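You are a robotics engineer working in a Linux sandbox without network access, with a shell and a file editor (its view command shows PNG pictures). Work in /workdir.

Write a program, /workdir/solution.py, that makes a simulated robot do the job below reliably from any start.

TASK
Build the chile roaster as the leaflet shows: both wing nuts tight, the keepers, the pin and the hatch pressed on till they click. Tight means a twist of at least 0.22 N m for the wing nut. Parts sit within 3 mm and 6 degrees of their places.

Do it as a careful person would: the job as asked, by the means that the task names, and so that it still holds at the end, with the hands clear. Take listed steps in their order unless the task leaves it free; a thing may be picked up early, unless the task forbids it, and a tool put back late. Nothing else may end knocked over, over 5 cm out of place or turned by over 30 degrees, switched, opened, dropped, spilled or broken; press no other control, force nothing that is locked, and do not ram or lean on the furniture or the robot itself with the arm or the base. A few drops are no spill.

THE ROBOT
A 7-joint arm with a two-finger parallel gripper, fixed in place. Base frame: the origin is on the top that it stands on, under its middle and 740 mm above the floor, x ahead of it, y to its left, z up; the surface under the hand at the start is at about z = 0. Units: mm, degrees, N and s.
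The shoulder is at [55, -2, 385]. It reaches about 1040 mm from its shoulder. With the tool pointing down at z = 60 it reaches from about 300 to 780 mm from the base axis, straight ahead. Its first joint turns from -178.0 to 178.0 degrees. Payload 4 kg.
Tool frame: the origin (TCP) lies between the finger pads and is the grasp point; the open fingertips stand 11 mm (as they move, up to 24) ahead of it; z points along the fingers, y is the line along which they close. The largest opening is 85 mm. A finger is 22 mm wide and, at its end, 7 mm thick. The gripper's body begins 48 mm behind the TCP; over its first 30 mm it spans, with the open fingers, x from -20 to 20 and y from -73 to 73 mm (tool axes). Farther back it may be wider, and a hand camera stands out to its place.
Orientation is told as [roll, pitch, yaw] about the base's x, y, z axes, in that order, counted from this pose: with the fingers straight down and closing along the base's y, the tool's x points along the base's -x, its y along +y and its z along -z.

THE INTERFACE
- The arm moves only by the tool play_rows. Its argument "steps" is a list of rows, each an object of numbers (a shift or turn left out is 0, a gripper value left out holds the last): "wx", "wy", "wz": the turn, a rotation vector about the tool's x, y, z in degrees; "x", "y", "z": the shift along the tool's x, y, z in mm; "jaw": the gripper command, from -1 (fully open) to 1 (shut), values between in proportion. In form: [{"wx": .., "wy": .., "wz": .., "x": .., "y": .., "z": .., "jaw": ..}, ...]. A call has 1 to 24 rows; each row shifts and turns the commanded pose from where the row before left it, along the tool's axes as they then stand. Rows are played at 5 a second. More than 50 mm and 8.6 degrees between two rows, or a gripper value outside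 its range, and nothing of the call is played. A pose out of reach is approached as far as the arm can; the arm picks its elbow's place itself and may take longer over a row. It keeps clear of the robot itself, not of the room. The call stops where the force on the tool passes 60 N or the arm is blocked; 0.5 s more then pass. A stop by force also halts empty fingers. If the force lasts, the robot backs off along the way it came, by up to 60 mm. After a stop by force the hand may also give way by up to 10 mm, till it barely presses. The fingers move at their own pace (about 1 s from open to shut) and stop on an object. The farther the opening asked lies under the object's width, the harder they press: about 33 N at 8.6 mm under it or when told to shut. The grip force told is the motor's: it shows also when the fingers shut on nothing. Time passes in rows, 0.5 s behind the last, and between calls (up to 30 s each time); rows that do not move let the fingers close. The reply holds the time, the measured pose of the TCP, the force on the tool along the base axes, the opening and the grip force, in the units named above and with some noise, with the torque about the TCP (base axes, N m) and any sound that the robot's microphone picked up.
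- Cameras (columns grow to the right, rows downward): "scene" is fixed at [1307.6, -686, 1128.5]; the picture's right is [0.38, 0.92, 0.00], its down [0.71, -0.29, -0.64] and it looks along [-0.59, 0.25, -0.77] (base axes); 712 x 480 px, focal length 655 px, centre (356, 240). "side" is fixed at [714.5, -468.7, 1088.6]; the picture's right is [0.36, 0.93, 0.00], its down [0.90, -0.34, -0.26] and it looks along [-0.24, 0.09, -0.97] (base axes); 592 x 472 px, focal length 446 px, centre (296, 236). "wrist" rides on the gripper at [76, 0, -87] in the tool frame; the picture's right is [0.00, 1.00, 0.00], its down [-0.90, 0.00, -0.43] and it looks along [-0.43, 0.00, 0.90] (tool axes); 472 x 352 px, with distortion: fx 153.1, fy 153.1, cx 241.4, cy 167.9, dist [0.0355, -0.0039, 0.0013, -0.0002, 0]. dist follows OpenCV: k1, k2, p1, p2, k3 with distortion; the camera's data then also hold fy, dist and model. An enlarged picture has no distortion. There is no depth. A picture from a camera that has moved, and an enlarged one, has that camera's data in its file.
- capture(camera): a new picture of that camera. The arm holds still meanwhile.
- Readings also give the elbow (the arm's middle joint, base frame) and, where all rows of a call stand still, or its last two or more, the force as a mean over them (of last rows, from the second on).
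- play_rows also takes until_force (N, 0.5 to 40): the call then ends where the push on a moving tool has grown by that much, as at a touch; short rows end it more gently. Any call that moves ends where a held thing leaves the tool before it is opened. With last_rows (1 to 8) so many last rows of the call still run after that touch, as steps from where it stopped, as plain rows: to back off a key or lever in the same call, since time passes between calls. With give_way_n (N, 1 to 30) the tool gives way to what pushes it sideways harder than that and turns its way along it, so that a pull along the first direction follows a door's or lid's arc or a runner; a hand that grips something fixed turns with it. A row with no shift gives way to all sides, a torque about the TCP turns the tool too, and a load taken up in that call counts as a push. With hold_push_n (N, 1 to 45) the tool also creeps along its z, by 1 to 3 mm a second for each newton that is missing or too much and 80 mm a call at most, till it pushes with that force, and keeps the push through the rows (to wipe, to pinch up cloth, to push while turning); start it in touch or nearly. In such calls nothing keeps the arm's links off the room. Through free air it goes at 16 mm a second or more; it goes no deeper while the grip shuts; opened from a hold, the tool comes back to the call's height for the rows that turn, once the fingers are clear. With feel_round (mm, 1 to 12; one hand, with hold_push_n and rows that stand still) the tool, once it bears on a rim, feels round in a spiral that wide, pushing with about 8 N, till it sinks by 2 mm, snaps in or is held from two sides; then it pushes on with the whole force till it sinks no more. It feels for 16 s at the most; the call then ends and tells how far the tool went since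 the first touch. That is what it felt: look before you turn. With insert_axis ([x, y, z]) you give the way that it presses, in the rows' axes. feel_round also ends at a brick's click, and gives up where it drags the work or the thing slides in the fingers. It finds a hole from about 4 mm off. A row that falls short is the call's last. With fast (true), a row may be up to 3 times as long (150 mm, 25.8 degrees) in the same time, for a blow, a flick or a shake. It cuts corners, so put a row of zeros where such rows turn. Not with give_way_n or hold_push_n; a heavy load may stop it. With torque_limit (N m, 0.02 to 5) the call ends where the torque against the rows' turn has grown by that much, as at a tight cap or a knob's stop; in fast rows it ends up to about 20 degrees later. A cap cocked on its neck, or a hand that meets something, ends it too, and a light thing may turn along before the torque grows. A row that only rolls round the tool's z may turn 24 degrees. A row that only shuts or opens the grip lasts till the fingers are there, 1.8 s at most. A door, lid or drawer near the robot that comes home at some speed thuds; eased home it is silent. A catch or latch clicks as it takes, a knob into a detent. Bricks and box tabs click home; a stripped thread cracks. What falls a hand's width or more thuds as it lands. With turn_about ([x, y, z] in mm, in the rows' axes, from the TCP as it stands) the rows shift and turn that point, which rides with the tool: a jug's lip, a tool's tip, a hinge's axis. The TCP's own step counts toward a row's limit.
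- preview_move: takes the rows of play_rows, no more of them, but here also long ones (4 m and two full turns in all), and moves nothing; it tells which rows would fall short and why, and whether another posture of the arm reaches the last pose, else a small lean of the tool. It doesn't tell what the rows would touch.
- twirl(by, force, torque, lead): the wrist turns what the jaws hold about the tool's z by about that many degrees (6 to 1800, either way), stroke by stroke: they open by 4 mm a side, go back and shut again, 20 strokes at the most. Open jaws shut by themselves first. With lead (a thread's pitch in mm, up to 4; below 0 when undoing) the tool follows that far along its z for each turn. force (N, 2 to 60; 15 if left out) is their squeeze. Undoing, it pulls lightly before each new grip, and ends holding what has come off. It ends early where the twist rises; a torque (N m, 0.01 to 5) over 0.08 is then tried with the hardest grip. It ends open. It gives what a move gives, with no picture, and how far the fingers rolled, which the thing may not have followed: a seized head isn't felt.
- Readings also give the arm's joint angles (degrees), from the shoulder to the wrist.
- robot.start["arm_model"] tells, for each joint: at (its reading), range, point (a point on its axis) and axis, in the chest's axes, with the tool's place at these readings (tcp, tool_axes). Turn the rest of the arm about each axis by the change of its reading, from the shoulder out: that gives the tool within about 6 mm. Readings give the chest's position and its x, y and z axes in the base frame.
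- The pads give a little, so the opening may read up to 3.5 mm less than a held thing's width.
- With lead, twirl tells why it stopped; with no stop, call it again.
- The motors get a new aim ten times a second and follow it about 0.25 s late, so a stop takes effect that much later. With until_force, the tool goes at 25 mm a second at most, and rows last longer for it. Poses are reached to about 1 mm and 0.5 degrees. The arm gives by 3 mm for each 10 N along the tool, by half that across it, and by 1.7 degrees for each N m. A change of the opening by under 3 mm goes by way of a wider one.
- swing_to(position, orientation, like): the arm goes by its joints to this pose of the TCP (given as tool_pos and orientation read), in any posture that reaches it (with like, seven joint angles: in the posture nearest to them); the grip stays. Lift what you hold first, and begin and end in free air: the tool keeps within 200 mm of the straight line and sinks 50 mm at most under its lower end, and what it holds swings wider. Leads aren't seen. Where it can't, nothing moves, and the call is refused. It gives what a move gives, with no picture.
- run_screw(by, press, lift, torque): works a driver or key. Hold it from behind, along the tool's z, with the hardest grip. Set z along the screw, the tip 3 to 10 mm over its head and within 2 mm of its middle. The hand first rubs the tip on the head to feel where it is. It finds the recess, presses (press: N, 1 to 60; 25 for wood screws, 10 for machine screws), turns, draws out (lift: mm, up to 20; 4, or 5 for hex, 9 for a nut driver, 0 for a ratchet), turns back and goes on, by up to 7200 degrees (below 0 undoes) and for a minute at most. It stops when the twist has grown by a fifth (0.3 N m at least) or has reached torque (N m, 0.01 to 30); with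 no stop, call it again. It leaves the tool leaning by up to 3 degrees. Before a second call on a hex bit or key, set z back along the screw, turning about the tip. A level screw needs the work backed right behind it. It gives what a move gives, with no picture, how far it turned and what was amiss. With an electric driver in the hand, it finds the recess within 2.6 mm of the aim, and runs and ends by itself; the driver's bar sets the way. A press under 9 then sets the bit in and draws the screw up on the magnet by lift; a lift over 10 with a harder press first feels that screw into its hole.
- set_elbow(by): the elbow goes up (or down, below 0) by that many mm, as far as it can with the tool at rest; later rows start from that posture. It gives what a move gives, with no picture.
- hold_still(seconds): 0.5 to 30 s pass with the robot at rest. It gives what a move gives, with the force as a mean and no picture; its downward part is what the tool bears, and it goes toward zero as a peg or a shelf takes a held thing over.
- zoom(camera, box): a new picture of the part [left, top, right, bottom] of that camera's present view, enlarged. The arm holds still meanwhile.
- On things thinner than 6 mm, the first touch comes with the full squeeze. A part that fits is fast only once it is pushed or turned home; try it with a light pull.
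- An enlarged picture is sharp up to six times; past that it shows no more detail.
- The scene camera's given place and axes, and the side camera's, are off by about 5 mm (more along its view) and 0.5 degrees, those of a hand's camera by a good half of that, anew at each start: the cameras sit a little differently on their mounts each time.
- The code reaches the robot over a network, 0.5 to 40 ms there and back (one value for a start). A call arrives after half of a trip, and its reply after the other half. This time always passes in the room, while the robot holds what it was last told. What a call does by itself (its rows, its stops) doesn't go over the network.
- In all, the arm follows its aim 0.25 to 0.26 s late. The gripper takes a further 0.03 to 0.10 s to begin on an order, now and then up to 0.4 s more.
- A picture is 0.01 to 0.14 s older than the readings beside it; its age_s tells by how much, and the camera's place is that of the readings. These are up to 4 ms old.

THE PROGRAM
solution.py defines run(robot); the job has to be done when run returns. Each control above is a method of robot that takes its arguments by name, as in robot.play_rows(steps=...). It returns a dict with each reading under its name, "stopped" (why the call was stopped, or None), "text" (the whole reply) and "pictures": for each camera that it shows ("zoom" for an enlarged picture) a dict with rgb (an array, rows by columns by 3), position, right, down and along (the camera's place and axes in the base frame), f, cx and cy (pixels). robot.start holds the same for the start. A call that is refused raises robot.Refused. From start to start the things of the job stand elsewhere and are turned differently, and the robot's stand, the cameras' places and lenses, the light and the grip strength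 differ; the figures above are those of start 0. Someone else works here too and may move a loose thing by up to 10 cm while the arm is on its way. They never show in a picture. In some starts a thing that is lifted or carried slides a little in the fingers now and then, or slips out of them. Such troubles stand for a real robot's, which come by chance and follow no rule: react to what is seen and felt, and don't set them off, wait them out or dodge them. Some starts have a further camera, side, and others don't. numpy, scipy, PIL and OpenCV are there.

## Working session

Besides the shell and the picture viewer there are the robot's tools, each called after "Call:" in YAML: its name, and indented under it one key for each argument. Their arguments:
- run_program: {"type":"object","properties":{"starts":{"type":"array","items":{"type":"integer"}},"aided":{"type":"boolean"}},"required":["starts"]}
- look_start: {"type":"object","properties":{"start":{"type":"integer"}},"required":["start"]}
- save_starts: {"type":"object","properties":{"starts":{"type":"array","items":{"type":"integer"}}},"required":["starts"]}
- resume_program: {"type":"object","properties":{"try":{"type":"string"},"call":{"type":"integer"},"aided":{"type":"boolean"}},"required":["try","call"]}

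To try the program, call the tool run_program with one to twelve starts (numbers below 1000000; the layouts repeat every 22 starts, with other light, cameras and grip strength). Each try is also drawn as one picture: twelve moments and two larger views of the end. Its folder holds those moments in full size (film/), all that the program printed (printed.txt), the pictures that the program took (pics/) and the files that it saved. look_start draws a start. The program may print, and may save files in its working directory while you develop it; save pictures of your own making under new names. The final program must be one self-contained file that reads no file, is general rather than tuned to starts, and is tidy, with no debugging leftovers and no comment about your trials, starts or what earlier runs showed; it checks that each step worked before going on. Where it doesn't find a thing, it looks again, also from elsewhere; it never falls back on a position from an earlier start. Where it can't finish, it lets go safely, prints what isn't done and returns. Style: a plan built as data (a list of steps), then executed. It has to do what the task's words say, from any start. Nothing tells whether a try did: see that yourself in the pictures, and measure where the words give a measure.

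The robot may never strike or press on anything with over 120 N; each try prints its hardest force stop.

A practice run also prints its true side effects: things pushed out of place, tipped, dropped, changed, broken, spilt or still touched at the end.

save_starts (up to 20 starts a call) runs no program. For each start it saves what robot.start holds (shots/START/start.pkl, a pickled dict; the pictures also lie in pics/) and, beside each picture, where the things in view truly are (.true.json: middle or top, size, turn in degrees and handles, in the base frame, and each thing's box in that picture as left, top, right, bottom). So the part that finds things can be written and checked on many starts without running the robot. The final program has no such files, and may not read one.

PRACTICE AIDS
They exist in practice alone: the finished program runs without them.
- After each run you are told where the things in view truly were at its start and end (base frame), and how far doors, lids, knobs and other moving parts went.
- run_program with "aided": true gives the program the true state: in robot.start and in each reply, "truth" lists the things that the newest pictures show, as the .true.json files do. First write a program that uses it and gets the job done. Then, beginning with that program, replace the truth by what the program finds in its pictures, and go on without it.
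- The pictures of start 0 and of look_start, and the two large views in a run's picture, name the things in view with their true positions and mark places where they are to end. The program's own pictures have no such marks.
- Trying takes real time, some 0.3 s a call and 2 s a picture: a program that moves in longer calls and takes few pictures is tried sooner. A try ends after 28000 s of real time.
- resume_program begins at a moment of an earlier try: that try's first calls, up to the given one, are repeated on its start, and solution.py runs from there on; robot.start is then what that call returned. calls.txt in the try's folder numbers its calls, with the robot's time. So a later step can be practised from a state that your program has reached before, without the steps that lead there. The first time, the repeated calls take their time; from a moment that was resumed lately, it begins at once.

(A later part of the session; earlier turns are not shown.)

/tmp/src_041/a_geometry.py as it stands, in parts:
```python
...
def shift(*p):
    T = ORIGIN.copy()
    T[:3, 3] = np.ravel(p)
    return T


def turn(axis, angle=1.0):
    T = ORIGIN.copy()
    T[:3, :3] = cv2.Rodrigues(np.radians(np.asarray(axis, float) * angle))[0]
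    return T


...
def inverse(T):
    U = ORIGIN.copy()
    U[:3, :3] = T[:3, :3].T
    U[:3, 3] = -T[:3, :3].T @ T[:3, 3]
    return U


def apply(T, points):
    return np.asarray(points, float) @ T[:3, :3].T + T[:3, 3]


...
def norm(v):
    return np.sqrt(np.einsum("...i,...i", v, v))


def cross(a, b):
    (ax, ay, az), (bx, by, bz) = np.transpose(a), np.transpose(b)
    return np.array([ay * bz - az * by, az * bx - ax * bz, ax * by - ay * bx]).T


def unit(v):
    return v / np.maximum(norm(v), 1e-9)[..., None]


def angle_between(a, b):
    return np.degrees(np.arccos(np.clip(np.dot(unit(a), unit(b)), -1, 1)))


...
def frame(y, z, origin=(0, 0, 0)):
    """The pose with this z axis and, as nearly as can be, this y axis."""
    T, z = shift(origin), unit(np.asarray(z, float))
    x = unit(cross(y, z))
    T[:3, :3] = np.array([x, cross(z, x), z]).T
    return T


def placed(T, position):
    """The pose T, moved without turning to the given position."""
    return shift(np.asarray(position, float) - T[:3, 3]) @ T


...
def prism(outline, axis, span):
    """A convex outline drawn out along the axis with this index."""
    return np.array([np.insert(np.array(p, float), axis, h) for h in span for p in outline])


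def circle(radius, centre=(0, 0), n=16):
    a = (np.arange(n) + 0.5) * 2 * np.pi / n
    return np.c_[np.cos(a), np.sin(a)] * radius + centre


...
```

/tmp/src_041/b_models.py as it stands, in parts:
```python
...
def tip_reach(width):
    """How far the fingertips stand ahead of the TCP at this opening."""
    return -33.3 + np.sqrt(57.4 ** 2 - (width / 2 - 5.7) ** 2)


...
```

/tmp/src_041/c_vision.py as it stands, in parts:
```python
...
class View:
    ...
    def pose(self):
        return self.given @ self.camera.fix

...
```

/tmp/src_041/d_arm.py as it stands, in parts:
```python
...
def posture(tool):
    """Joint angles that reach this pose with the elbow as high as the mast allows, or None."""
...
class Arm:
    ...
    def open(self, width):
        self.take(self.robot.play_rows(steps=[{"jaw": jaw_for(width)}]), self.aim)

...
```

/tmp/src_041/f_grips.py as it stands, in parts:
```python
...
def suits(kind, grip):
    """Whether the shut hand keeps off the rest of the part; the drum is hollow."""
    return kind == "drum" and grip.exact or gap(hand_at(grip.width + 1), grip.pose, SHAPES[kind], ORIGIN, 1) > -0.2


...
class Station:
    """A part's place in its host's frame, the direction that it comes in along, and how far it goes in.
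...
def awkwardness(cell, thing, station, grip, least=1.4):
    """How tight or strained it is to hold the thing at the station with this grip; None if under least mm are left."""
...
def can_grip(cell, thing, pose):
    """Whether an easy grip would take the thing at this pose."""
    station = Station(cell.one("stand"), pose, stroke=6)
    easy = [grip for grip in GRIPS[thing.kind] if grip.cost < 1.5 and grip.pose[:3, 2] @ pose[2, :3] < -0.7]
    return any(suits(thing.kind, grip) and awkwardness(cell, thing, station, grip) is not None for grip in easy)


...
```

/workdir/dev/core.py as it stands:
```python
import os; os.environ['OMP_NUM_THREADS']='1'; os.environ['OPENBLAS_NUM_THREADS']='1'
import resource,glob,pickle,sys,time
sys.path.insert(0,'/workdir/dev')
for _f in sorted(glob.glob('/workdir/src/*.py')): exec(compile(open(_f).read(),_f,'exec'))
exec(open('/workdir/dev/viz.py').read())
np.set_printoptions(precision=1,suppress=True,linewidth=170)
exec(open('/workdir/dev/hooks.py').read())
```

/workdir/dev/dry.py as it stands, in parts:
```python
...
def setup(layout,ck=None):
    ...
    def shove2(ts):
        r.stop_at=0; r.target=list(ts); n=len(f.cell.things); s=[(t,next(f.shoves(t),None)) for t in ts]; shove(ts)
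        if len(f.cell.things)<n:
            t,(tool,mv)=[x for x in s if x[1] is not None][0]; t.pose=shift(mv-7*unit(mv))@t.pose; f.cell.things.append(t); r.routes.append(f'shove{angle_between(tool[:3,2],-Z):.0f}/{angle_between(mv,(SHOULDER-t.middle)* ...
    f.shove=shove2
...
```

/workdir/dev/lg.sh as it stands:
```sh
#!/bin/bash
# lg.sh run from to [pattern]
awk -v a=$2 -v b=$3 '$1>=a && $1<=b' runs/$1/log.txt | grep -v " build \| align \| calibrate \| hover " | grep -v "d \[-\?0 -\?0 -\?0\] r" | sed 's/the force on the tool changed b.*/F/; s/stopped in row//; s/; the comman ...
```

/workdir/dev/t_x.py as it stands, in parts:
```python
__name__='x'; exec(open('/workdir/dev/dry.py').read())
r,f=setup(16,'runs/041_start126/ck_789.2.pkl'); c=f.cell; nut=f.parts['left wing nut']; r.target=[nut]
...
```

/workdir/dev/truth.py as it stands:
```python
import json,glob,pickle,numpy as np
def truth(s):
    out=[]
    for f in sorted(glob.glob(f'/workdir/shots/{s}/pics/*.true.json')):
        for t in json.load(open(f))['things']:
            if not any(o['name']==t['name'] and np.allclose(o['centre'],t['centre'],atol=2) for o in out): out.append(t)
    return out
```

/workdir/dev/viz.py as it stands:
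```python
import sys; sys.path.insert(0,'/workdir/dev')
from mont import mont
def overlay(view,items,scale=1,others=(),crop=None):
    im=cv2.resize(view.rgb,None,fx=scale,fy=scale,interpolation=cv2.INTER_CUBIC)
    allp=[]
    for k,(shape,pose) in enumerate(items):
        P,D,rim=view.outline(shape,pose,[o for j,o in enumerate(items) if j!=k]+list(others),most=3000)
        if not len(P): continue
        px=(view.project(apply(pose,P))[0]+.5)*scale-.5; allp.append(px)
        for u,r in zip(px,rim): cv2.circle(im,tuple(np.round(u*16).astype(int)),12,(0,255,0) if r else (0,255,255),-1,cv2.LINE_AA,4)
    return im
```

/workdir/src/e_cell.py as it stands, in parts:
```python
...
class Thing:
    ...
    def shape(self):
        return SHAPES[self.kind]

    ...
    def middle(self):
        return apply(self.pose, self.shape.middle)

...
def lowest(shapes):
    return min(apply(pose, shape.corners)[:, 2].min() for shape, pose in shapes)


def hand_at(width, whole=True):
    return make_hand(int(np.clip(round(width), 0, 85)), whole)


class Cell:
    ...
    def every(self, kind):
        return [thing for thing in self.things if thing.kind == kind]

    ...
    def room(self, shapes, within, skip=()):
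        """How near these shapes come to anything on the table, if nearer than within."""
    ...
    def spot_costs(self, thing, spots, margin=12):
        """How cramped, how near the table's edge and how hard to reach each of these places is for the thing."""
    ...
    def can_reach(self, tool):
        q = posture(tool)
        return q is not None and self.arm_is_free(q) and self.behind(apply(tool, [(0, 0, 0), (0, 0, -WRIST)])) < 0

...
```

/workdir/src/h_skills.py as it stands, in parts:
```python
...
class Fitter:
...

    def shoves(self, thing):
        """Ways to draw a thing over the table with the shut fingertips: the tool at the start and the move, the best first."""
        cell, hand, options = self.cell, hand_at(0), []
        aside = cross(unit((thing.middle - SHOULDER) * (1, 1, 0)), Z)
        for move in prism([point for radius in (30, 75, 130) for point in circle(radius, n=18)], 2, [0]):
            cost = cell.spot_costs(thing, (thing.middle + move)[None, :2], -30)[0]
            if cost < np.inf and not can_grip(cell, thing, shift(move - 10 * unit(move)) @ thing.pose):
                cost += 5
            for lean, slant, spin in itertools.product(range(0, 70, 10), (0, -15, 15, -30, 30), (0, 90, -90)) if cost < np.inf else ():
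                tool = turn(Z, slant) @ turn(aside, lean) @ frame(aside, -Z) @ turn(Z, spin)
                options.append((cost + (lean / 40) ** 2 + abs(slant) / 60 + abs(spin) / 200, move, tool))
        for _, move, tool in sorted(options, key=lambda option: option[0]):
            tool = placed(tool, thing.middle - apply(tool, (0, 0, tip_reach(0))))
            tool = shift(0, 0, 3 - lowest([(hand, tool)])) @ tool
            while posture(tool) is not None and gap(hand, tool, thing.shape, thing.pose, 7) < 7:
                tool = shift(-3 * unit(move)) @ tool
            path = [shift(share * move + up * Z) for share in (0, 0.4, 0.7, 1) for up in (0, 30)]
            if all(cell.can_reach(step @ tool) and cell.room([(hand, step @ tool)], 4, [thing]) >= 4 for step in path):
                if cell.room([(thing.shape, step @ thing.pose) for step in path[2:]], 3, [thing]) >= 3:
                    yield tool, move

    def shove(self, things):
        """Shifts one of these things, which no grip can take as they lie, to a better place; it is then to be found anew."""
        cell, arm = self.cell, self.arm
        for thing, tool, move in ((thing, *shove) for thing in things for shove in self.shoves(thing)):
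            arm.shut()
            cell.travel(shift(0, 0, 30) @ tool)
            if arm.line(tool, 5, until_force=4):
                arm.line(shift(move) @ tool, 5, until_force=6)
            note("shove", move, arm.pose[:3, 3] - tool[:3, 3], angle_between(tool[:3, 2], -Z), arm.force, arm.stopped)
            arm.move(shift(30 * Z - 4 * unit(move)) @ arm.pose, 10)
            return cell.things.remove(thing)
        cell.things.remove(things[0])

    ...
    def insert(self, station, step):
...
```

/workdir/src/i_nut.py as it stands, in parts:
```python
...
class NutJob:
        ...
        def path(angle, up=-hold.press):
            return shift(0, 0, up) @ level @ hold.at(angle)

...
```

```bash
cd /workdir; python - <<'E'
import sys; sys.path.insert(0,'dev'); from ed import *
sub('dev/dry.py',"        if len(f.cell.things)<n:\n","        if all(x[1] is None for x in s): f.cell.things.append(ts[0])\n        elif len(f.cell.things)<n:\n")
from truth import truth
for t in truth(0): print(t['name'],t['centre'],t['yaw'],t.get('tilt'))
E
python dev/dry.py 0 1 2 3 4 -n > /tmp/d1.txt 2>&1 & python dev/dry.py 5 6 7 8 9 -n > /tmp/d2.txt 2>&1; wait; cat /tmp/d1.txt /tmp/d2.txt
```

```text
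roaster base [460.0, -285.0, 19.0] 0.0 0
roaster upright [697.0, -395.0, 56.0] 167.0 0
roaster upright [304.0, -410.0, 56.0] 93.0 0
flame spreader [198.0, -271.0, 8.0] 1.0 0
mesh drum [770.0, -159.0, 46.0] 13.0 0
crank [593.0, -447.0, 35.0] -37.0 1
wing nut [445.0, -89.0, 11.0] 143.0 0
axle keeper [897.0, -348.0, 9.0] -70.0 0
wing nut [219.0, -348.0, 11.0] -169.0 0
axle keeper [120.0, -374.0, 9.0] -82.0 0
drum hatch [284.0, -131.0, 15.0] -4.0 0
linch pin [721.0, -237.0, 19.0] -150.0 180
0 err1.5drum upr:0>0 upr:15>15,0>0 nut:0>0 1.2/half:CCCCttTPPHTT(18s) nut:0>0 2.0/half:CCCCttTTTTTT(18s) spr:0>0 dru:0>0 kee:0>0 [right keeper: no grip leads the keeper to its place []](41s) cra:0>0 pin:60>30,45>45(16s) hat:0>0(9s) sim 520
1 err1.4holder upr:0>0 upr:0>0 nut:0>0 1.9/half:CCCtttTTTTTC(16s) nut:0>0 1.9/half:CCCtttTTTTTT(17s) spr:shove40/2,30>30,0>0(23s) dru:0>0 kee:0>0 kee:15>15 cra:15>15 pin:0>0 hat:0>0 sim 547
2 err1.2crank upr:0>0 upr:0>0 nut:0>0 1.9/half:CCCttTTTTTTC(27s) nut:0>0 1.2/half:CCCttTTTTTTT(21s) spr:0>0 dru:0>0 kee:0>0 kee:0>0 cra:15>15 pin:0>0,60>30,60>30(49s) hat:0>0 sim 554
3 err1.0hatch upr:0>0 upr:45>45 nut:0>0 1.9/half:CCCttTTTTTTC(18s) nut:0>0 1.2/half:CCCttTTTTTTT(18s) spr:0>0 dru:0>0 kee:0>0 kee:0>0 cra:15>15 pin:0>0 hat:0>0 sim 499
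4 err2.1keeper upr:0>0 upr:0>0 nut:0>0 1.9/half:CC-tttTPPHHC(11s) nut:0>0 1.9/half:CCCttTTTTTTT(17s) spr:15>15,0>0 dru:0>0 kee:0>0 kee:15>15 cra:9>2,30>61,55>64(25s) pin:0>0 hat:15>15 sim 635
5 err1.1nut upr:0>0 upr:15>15 nut:0>0 1.9/half:CCCttTTTTTTC(19s) nut:0>0 1.2/half:CCCttTTTTTTT(25s) spr:30>30,0>0 dru:0>0 kee:0>0 kee:0>0 cra:15>15 pin:30>60 hat:0>0 sim 548
6 err2.2keeper upr:0>0 upr:30>30 nut:0>0 1.9/half:CC-tttpPPHCC(22s) nut:0>0 1.2/half:CCCttTTTTTTT(23s) spr:15>15 dru:0>0 kee:0>0 kee:0>0 cra:0>0 pin:0>0 hat:15>15 sim 491
7 err1.4keeper upr:0>0 upr:0>0 nut:0>0 1.2/half:CCCttTTTTTTT(16s) nut:0>0 2.0/half:CCCttTTPPHTC(17s) spr:0>0 dru:20>20 kee:0>0 kee:30>30 cra:2>2,30>61,33>45(15s) pin:0>0 hat:0>0 sim 585
8 err1.7keeper upr:0>0 upr:0>0 nut:0>0 1.2/half:CCCttTTTTTTT(20s) nut:0>0,0>0(8s) 1.9/half:CCCtttTPPHTC(16s) spr:15>15 dru:0>0 kee:0>0 kee:0>0 cra:15>15 pin:0>0 hat:0>0 sim 529
9 err1.5crank upr:0>0 upr:45>45 nut:0>0 1.9/half:CC-tttTPPHHC(14s) nut:0>0 1.9/half:CCCttTTTTTTT(25s) spr:15>15 dru:0>0 kee:0>0 kee:0>0 cra:30>30 pin:15>15 hat:0>0 sim 561
```

View /workdir/start0/pics/000_scene.png

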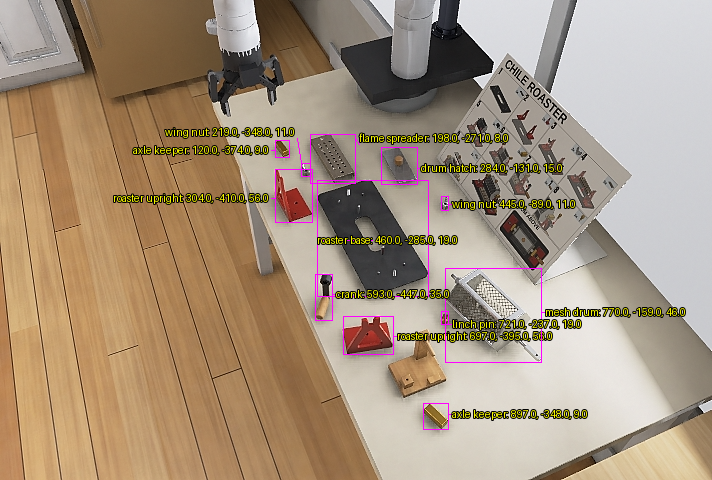

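```bash
cd /workdir; cat > dev/t_z.py <<'E'
__name__='x'; exec(open('/workdir/dev/dry.py').read())
r,f=setup(0); c=f.cell
k=max(c.every('keeper'),key=lambda t:t.middle[0]); h=c.one('holder'); c.things=[t for t in c.things if t.kind not in('upright','drum')]
out=unit((k.middle-SHOULDER)*(1,1,0)); F=frame(cross(Z,out),Z,k.middle*(1,1,0)); B=inverse(F)
print('keeper yaw',np.degrees(np.arctan2((B@k.pose)[1,0],(B@k.pose)[0,0])),k.middle)
for _,p in h.shape.pieces: q=apply(B@h.pose,p); print(q.min(0),q.max(0))
print('pin',apply(B,c.one('pin').middle))
aside=cross(out,Z)
for name,w,tgt in (('shove',0,k.middle+out*22),('grip',30,k.middle),('gripw',56,k.middle)):
  print(name)
  for lean in (36,40,44,48,52,60,70):
    row=''
    for slant in range(-36,37,4):
        best=(-99,0)
        for spin in range(0,180,15):
            tool=turn(Z,slant)@turn(aside,lean)@frame(aside,-Z)@turn(Z,spin)
            tool=placed(tool,tgt-apply(tool,(0,0,tip_reach(w)))); tool=shift(0,0,2-lowest([(hand_at(w),tool)]))@tool
            tip=apply(tool,(0,0,tip_reach(w)))[2]
            if tip<13: best=max(best,(c.room([(hand_at(w),tool)],30,[k]),spin))
        span=norm(apply(tool,(0,0,-WRIST))-SHOULDER)
        row+=f'{best[0]:4.0f}' + ('*' if span<724 else '+' if span<731 else ' ')
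    print(lean,row)
E
python dev/t_z.py
```

```text
keeper yaw -47.71296788421949 [ 898.  -348.7    8.5]
[-138.2  -81.9   -0.1] [-39.2  28.   11. ]
[-132.9  -32.7   11. ] [-111.4   -5.7   92. ]
[-117.5  -20.5   75.9] [-82.    0.5  84.1]
[-74.9 -60.6  10.9] [-51.9 -37.5  28. ]
[-79.9 -10.7  11. ] [-59.6  15.5  19.3]
pin [-205.6   35.5   18.6]
shove
36   23   18   16   14   12    9    7    6    4    4    4    5    6    7    8   13   11   16   17 
40   21   16   14   11    7    5    2   -0+  -1+  -1+  -2+  -1+  -0    2    4    7    9   11   13 
44   18   16   11    8    5+   1*  -2*  -4*  -4*  -5*  -6*  -5*  -4*  -3*   1+   1    8    7   12 
48   14   12   10    5+   2*  -2*  -4*  -7*  -9* -11* -11* -11*  -9*  -7*  -4*   1+   4    6   11 
52   11   11    7+   2*  -1*  -3*  -7* -10* -13* -16* -18* -17* -17* -14*  -9*  -3*   3+   7    8 
60   10   11+   8*   2*  -4*  -5*  -8* -14* -22* -32* -36* -36* -35* -28* -19*  -9*   1*   5+   5 
70  -99  -99* -99* -99* -99* -99* -99* -99* -99* -99* -99* -99* -99* -99* -99* -99* -99* -99* -99 
grip
36    8    6    6    5    7    6+   0+  -0*   0*  -2*  -5* -10*  -3+  -3+  -3   -1   -0    5    5 
40    3    5    1    0+   1*   1*  -1*  -6*  -5*  -4*  -7* -10*  -7* -10*  -7*  -6+   0    0    3 
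44   -6   -6   -6+  -6*  -9* -13* -14* -13* -12* -12* -12* -12* -12* -13* -14* -11*  -8+  -6   -6 
48   -6   -6+  -6*  -6*  -9* -14* -17* -18* -18* -18* -19* -19* -18* -18* -17* -14*  -8*  -6+  -5 
52   -4   -4*  -5*  -6*  -8* -14* -17* -19* -20* -23* -25* -22* -24* -25* -22* -17*  -9*  -6*  -4 
60    2*   3*   2*  -1*  -5*  -9* -12* -15* -20* -27* -32* -31* -30* -28* -26* -17*  -9*  -5*  -0*
70  -99* -99* -99* -99* -99* -99* -99* -99* -99* -99* -99* -99* -99* -99* -99* -99* -99* -99* -99*
gripw
36   -3    0   -1   -2   -3   -1    0+  -1+  -4*  -9* -11* -11+  -9+  -9   -3   -1   -3   -2    1 
40   -6   -6   -4   -7+  -7*  -8*  -7*  -6*  -5*  -8* -11* -11* -11* -11*  -7*  -8+  -7   -4   -5 
44   -6   -6   -6+  -7* -12* -13* -14* -13* -12* -12* -12* -12* -12* -13* -14* -13*  -9+  -5   -6 
48   -6   -6+  -6*  -7* -12* -15* -15* -16* -16* -17* -19* -20* -21* -20* -18* -13*  -9*  -6+  -6 
52   -4   -5*  -5*  -6* -11* -15* -17* -19* -20* -25* -25* -24* -26* -26* -22* -17*  -9*  -4*  -4 
60   -2*  -3*  -1*  -4*  -6*  -9* -10* -15* -22* -27* -34* -34* -33* -31* -26* -17*  -9*  -4*  -1*
70  -99* -99* -99* -99* -99* -99* -99* -99* -99* -99* -99* -99* -99* -99* -99* -99* -99* -99* -99*
```

```bash
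cd /workdir; python - <<'E'
import sys; sys.path.insert(0,'dev'); from ed import *
p='src/h_skills.py'
s=open(p).read(); a=s.index('    def shoves('); b=s.index('    def shove(self')
s=s[:a]+'''    def shoves(self, thing):
        """Ways to draw a thing over the table with the shut fingertips: the tool at the start and the move, the best first."""
        cell, hand, tools, moves = self.cell, hand_at(0), [], []
        aside = cross(unit((thing.middle - SHOULDER) * (1, 1, 0)), Z)
        for lean, slant, spin in itertools.product(range(0, 70, 10), range(-32, 33, 8), (0, 90, -90)):
            tool = turn(Z, slant) @ turn(aside, lean) @ frame(aside, -Z) @ turn(Z, spin)
            tool = placed(tool, thing.middle - apply(tool, (0, 0, tip_reach(0))))
            tool = shift(0, 0, 3 - lowest([(hand, tool)])) @ tool
            if cell.can_reach(tool):
                tools.append(((lean / 40) ** 2 + abs(slant) / 60 + abs(spin) / 200, tool))
        for move in prism([point for radius in (30, 50, 80, 130) for point in circle(radius, n=18)], 2, [0]):
            if cell.room([(thing.shape, shift(share * move) @ thing.pose) for share in (0.2, 0.4, 0.6, 0.8, 1)], 3, [thing]) >= 3:
                cost = cell.spot_costs(thing, (thing.middle + move)[None, :2], -30)[0]
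                if cost < np.inf:
                    moves.append((cost + 5 * (not can_grip(cell, thing, shift(move - 10 * unit(move)) @ thing.pose)), move))
        for (_, tool), (_, move) in sorted(itertools.product(tools, moves), key=lambda pair: pair[0][0] + pair[1][0]):
            while posture(tool) is not None and gap(hand, tool, thing.shape, thing.pose, 7) < 7:
                tool = shift(-3 * unit(move)) @ tool
            path = [shift(share * move + up * Z) @ tool for share in (0, 1, 0.4, 0.7) for up in (0, 30)]
            if all(cell.room([(hand, step)], 4, [thing]) >= 4 and cell.can_reach(step) for step in path):
                yield tool, move

'''+s[b:]
s=s.replace("cell, hand, tools, moves = self.cell, hand_at(0), [], []","cell, hand, tools, ways = self.cell, hand_at(0), [], []").replace("moves.append((cost + 5","ways.append((cost + 5").replace("itertools.product(tools, moves)","itertools.product(tools, ways)")
open(p,'w').write(s)
E
python dev/dry.py 0 > /tmp/d1.txt 2>&1 & python dev/dry.py 1 14 > /tmp/d2.txt 2>&1; wait; cat /tmp/d1.txt /tmp/d2.txt; dev/lg.sh 038_start89 150 420 "shove\|SETB\|spot\|route" | head -30
```

```text
0 err1.5drum upr:0>0 upr:15>15,0>0 nut:0>0 nut:0>0 spr:0>0 dru:0>0 kee:0>0 [right keeper: no grip leads the keeper to its place ['shove40/74']](77s) cra:0>0 pin:60>30,45>45(11s) hat:0>0 sim 439
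1 err1.4holder upr:0>0 upr:0>0 nut:0>0 nut:0>0 spr:shove40/2,15>15,0>0(13s) dru:0>0 kee:0>0 kee:15>15 cra:15>15 pin:0>0 hat:0>0 sim 414
14 err1.7crank upr:0>0 upr:15>15 nut:0>0 nut:0>0 spr:shove40/17,shove20/40,0>0(17s) dru:0>0 kee:0>0 kee:0>0 cra:15>15 pin:0>0 hat:0>0 sim 408
179 route nut 1.53 lean 0.02 0.18 14 22 True
240 SETBACK flame spreader no grip leads the spreader to its place
250 spot spreader 0.82 [724.37 410.03 8.02] [-0 0 1]
271 SETBACK flame spreader no grip leads the spreader to its place
280 spot spreader 0.8 [719.39 406.82 8.02] [-0 0 1]
301 SETBACK flame spreader no grip leads the spreader to its place
310 spot spreader 0.81 [705.92 395.34 8.02] [-0 0 1]
331 SETBACK flame spreader no grip leads the spreader to its place
341 spot spreader 0.83 [686.68 408.27 8.02] [0 -0 1]
341 route spreader 22.57 lean 14.99 15 53.8 22 False
385 route spreader 1.44 lean 0.05 0.18 53.8 22 True
```

```bash
cd /workdir; cat > dev/t_z.py <<'E'
__name__='x'; exec(open('/workdir/dev/dry.py').read())
r,f=setup(0); c=f.cell
k=max(c.every('keeper'),key=lambda t:t.middle[0]); h=c.one('holder'); c.things=[t for t in c.things if t.kind not in('upright','drum')]
out=unit((k.middle-SHOULDER)*(1,1,0)); F=frame(cross(Z,out),Z,k.middle*(1,1,0)); B=inverse(F); P0=k.pose
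def opts():
    seen={}
    for tool,mv in f.shoves(k):
        key=tuple((B[:3,:3]@mv)[:2].round().tolist()); seen.setdefault(key,(round(angle_between(tool[:3,2],-Z)),round(np.degrees(np.arctan2(*(B@tool)[1::-1,2])))))
    return seen
t=time.time(); print(opts(),time.time()-t)
for y in (-80,-60,-40,-20,20,40,60,80):
    row=''
    for x in (-60,-40,-20,0,10):
        k.pose=shift(F[:3,:3]@(x,y,0))@P0
        if c.room([(k.shape,k.pose)],3,[k])<3: row+='   x '; continue
        st=Station(c.one('stand'),k.pose,stroke=6)
        ok=[g for g in GRIPS['keeper'] if g.pose[:3,2]@k.pose[2,:3]<-0.4 and suits('keeper',g) and awkwardness(c,k,st,g) is not None]
        row+=f'{len(ok):4d}'+('i' if c.spot_costs(k,k.middle[None,:2],-30)[0]<np.inf else ' ')
    print(y,row)
E
python dev/t_z.py
```

```text
{(-9.0, -29.0): (40, -8)} 27.421711206436157
-80    x    0    0    0    0 
-60    x    x    0    0    0 
-40    x    x    x    0    0 
-20    x    x    0i   0i   0i
20    x    0i   0i   0i   0i
40    x    0i   0i   0    0 
60    0i   0i   0    0    0 
80    0i   0    0    0    0 
```

```bash
cd /workdir; cat > dev/t_z.py <<'E'
__name__='x'; exec(open('/workdir/dev/dry.py').read())
r,f=setup(0); c=f.cell
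k=max(c.every('keeper'),key=lambda t:t.middle[0]); h=c.one('holder'); c.things=[t for t in c.things if t.kind not in('upright','drum')]
out=unit((k.middle-SHOULDER)*(1,1,0)); F=frame(cross(Z,out),Z,k.middle*(1,1,0)); B=inverse(F); P0=k.pose; hand=hand_at(0)
def best(mv):
    aside=cross(unit((k.middle-SHOULDER)*(1,1,0)),Z); b=(-99,)
    for lean,slant,spin in itertools.product(range(30,70,6),range(-32,33,8),(0,45,90,-45)):
        tool=turn(Z,slant)@turn(aside,lean)@frame(aside,-Z)@turn(Z,spin)
        tool=placed(tool,k.middle-apply(tool,(0,0,tip_reach(0)))); tool=shift(0,0,3-lowest([(hand,tool)]))@tool
        if apply(tool,(0,0,tip_reach(0)))[2]>16 or posture(tool) is None: continue
        while posture(tool) is not None and gap(hand,tool,k.shape,k.pose,4)<4: tool=shift(-3*unit(mv))@tool
        path=[shift(s*mv)@tool for s in (0,.5,1)]
        if all(posture(p) is not None for p in path): b=max(b,(round(float(c.room([(hand,p) for p in path],20,[k]))),lean,slant,spin))
    return b
for at in ((0,0),(0,25),(-15,50)):
    k.pose=shift(F[:3,:3]@(*at,0))@P0
    print(at,'inside',-(k.middle[:2]@c.table[:,:2].T+c.table[:,2]).max().round())
    for a,L in ((70,30),(90,30),(110,30),(110,50),(130,50),(150,80),(170,130),(-90,30),(-110,50)):
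        mv=F[:3,:3]@(L*np.cos(np.radians(a)),L*np.sin(np.radians(a)),0)
        print('  ',a,L,best(mv),round(float(c.room([(k.shape,shift(s*mv)@k.pose) for s in (.3,.6,1)],20,[k]))),end=';')
    print()
E
python dev/t_z.py
```

```text
(0, 0) inside -0.0
   70 30 (-1, 36, 8, 90) 20;   90 30 (0, 54, 32, 45) 20;   110 30 (-1, 60, 24, 45) 20;   110 50 (-1, 60, 24, 45) 20;   130 50 (-1, 54, 16, -45) 16;   150 80 (0, 48, 8, 0) -5;   170 130 (-1, 48, 8, 0) -6;   -90 30 (4, 60, -32, 0) 18;   -110 50 (0, 60, -8, 45) 1;
(0, 25) inside -19.0
   70 30 (-3, 54, 32, 0) 20;   90 30 (0, 60, 32, 0) 20;   110 30 (-1, 42, -16, 0) 20;   110 50 (-1, 42, -16, 0) 20;   130 50 (-3, 54, 24, 0) 20;   150 80 (-1, 54, -16, 45) 15;   170 130 (-2, 48, 0, 0) -3;   -90 30 (12, 48, -24, 45) 20;   -110 50 (7, 54, -24, -45) 8;
(-15, 50) inside -30.0
   70 30 (7, 48, -32, 45) 20;   90 30 (5, 48, -32, 45) 20;   110 30 (10, 48, -32, 45) 20;   110 50 (10, 48, -32, 45) 20;   130 50 (10, 48, -24, 45) 20;   150 80 (10, 48, -24, 0) 20;   170 130 (9, 54, -8, 45) 10;   -90 30 (20, 60, -32, -45) 20;   -110 50 (16, 42, -16, -45) 5;
```

```bash
cd /workdir && wc -l src/*.py && cat solution.py && cat dev/core.py && cat dev/hooks.py
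```

```text
   238 src/a_geometry.py
   152 src/b_models.py
   182 src/c_vision.py
   142 src/d_arm.py
   211 src/e_cell.py
   204 src/f_grips.py
   220 src/f_search.py
   194 src/g_eyes.py
   159 src/g_survey.py
   360 src/h_skills.py
   204 src/i_nut.py
   120 src/j_plan.py
  2386 total
exec(open('/workdir/dev/core.py').read())
keep_views=lambda v:None
import os; os.environ['OMP_NUM_THREADS']='1'; os.environ['OPENBLAS_NUM_THREADS']='1'
import resource,glob,pickle,sys,time
sys.path.insert(0,'/workdir/dev')
for _f in sorted(glob.glob('/workdir/src/*.py')): exec(compile(open(_f).read(),_f,'exec'))
exec(open('/workdir/dev/viz.py').read())
np.set_printoptions(precision=1,suppress=True,linewidth=170)
exec(open('/workdir/dev/hooks.py').read())
import json,re
_N=[0]; _F=[None]; LOG=[sys.stdout]
def note(*a):
    f=_F[0]; t=f.arm.reply['time'] if f else 0
    if t>LIMIT[0] and LOG[0] is not sys.stdout: LIMIT[0]=1e9; raise SystemExit('time')
    def r(x):
        if isinstance(x,(float,np.floating)): return f'{x:.2f}'.rstrip('0').rstrip('.')
        if isinstance(x,np.ndarray): return '['+' '.join(r(float(v)) for v in x.ravel())+']'
        if isinstance(x,(tuple,list)): return '('+' '.join(r(v) for v in x)+')'
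        return str(x)[:110]
    print(f'{t:.0f}',*[r(x) for x in a],flush=True,file=LOG[0])
def trace(tag,bodies,views,before,n=""):
    _N[0]+=1
    if _F[0] is None: return
    for b,p in list(zip(bodies,before))[:1]:
        note(f'fit{_N[0]}',tag,'d',b.axes.T@(apply(b.pose,b.shape.middle)-apply(p,b.shape.middle)),'r',b.axes.T@rotvec(b.pose@inverse(p)),'sup',b.support,b.samples,n if n!=1 else '')
    ims=[overlay(v,[p for b in bodies for p in b.parts]) for v in views]
    if ims: mont(ims,f'fit{_N[0]:03d}.jpg',len(ims),(472,352),False)
KIND={'roaster base':'base','roaster upright':'upright','flame spreader':'spreader','mesh drum':'drum','crank':'crank','wing nut':'nut','axle keeper':'keeper','drum hatch':'hatch','linch pin':'pin','crank holder':'holder','chile roaster leaflet':'leaflet'}
def true_things(T):
    out=[]
    for t in T:
        k=KIND[t['name']]; c=np.array(t['centre'],float); R=turn(Z,t['yaw']); sh=SHAPES[k]
        if k=='leaflet': P=placed(R,(c[0],c[1],0))@shift(0,-96,0)
        elif k=='pin' and t['tilt']>170: P=placed(R@turn(X,180),(c[0],c[1],37.2))
        elif k=='pin' and t['tilt']>20: P=shift(c)@R@turn(X,t['tilt'])@shift(0,0,-18.6)
        elif k=='crank' and t['tilt']>20: P=shift(c)@R@turn(X,t['tilt'])@shift(-sh.middle)
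        elif k=='crank': P=shift(c)@R@shift(-sh.middle)
        else: P=placed(R,(c[0],c[1],0))@shift(-sh.middle[0],0,-sh.low[2] if k!='base' else 0)
        out.append(Thing(k,P))
    return out
def seed(f,robot):
    """things from the saved truth of the layout whose base is nearest"""
    from truth import truth
    tp=np.array(robot.start['tool_pos'])
    s=min(range(20),key=lambda s:norm(np.array(pickle.load(open(f'/workdir/shots/{s}/start.pkl','rb'))['tool_pos'])-tp))
    T=truth(s)
    if not any('leaflet' in t['name'] for t in T): T+= [LEAF[s]] if s in LEAF else []
    f.cell.things+=true_things(T); f.layout=s
    b=f.cell.one('base'); b.host=f.cell.one("stand")
    if f.cell.every('leaflet') and f.cell.one('leaflet').pose[:3,0]@b.pose[:3,0]<0: b.pose=b.pose@turn(Z,180)
    f.parts['base']=b; f.cell.table=ConvexHull(np.vstack([t.middle[:2] for t in f.cell.things])).equations
    note('layout',s,sorted(t.kind for t in f.cell.things))
LEAF={}; LIMIT=[1850]; VARIANT=[0,0]
def save(f,tag):
    c=f.cell; ix=lambda t:None if t is None or t not in c.things else c.things.index(t)
    if c.held or not f.parts: return
    pickle.dump(dict(things=[(t.kind,t.pose,ix(t.host)) for t in c.things],fix={k:x.fix for k,x in f.eyes.cameras.items()},start=f.first,aim=f.arm.aim,tag=tag,
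        pos=f.arm.reply['tool_pos'],table=c.table,sounds=f.arm.sounds,parts={k:ix(t) for k,t in f.parts.items()}),open(f"ck_{f.arm.reply['time']:.1f}.pkl",'wb'))
    note('CHECKPOINT',tag,f.arm.reply['time'],'cpu',round(time.process_time()),'rss',resource.getrusage(resource.RUSAGE_SELF).ru_maxrss//1024)
def restore(f,d):
    T=f.cell.things=[Thing(k,p) for k,p,_ in d['things']]
    for t,(_,_,h) in zip(T,d['things']): t.host=None if h is None else T[h]
    for k,x in d['fix'].items(): f.eyes.cameras[k].fix=x
    f.parts={k:T[i] for k,i in d['parts'].items()}; f.cell.table=d['table']; f.first=d['start']; f.tag=d['tag']; f.arm.sounds=list(d.get('sounds',[]))
def begin(robot):
    st=robot.start; LOG[0]=open('log.txt','w')
    if st['time']==0:
        f=Fitter(robot); _F[0]=f; f.first=st; f.tag=None; return f
    c=[pickle.load(open(p,'rb')) for p in sorted(glob.glob(f"/workdir/runs/*/ck_*.pkl")) if abs(float(p.split('ck_')[1][:-4])-st['time'])<8]
    d=min(c[::-1],key=lambda d:round(norm(np.array(d['pos'])-st['tool_pos'])))
    robot.start=d['start']; f=Fitter(robot); _F[0]=f; f.arm.take(st,d['aim']); restore(f,d)
    note('RESUMED',d['tag']); return f
DBG=[]
def keep_views(views):
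    mont([overlay(v,_F[0].cell.scenery()[1:]) for v in views],'survey.jpg',2,(1000,700),False)
    names={id(c):n for n,c in _F[0].eyes.cameras.items()}
    pickle.dump([dict(name=names[id(v.camera)],rgb=cv2.imencode('.png',v.rgb)[1],given=v.given,f=v.f,centre=v.centre,fix=v.camera.fix,blockers=[p for s,p in v.blockers]) for v in views],open('views.pkl','wb'))

import traceback
def note_trace(e):
    if not isinstance(e,Setback): traceback.print_exc(file=LOG[0]); print('BUG',repr(e)[:200])
```

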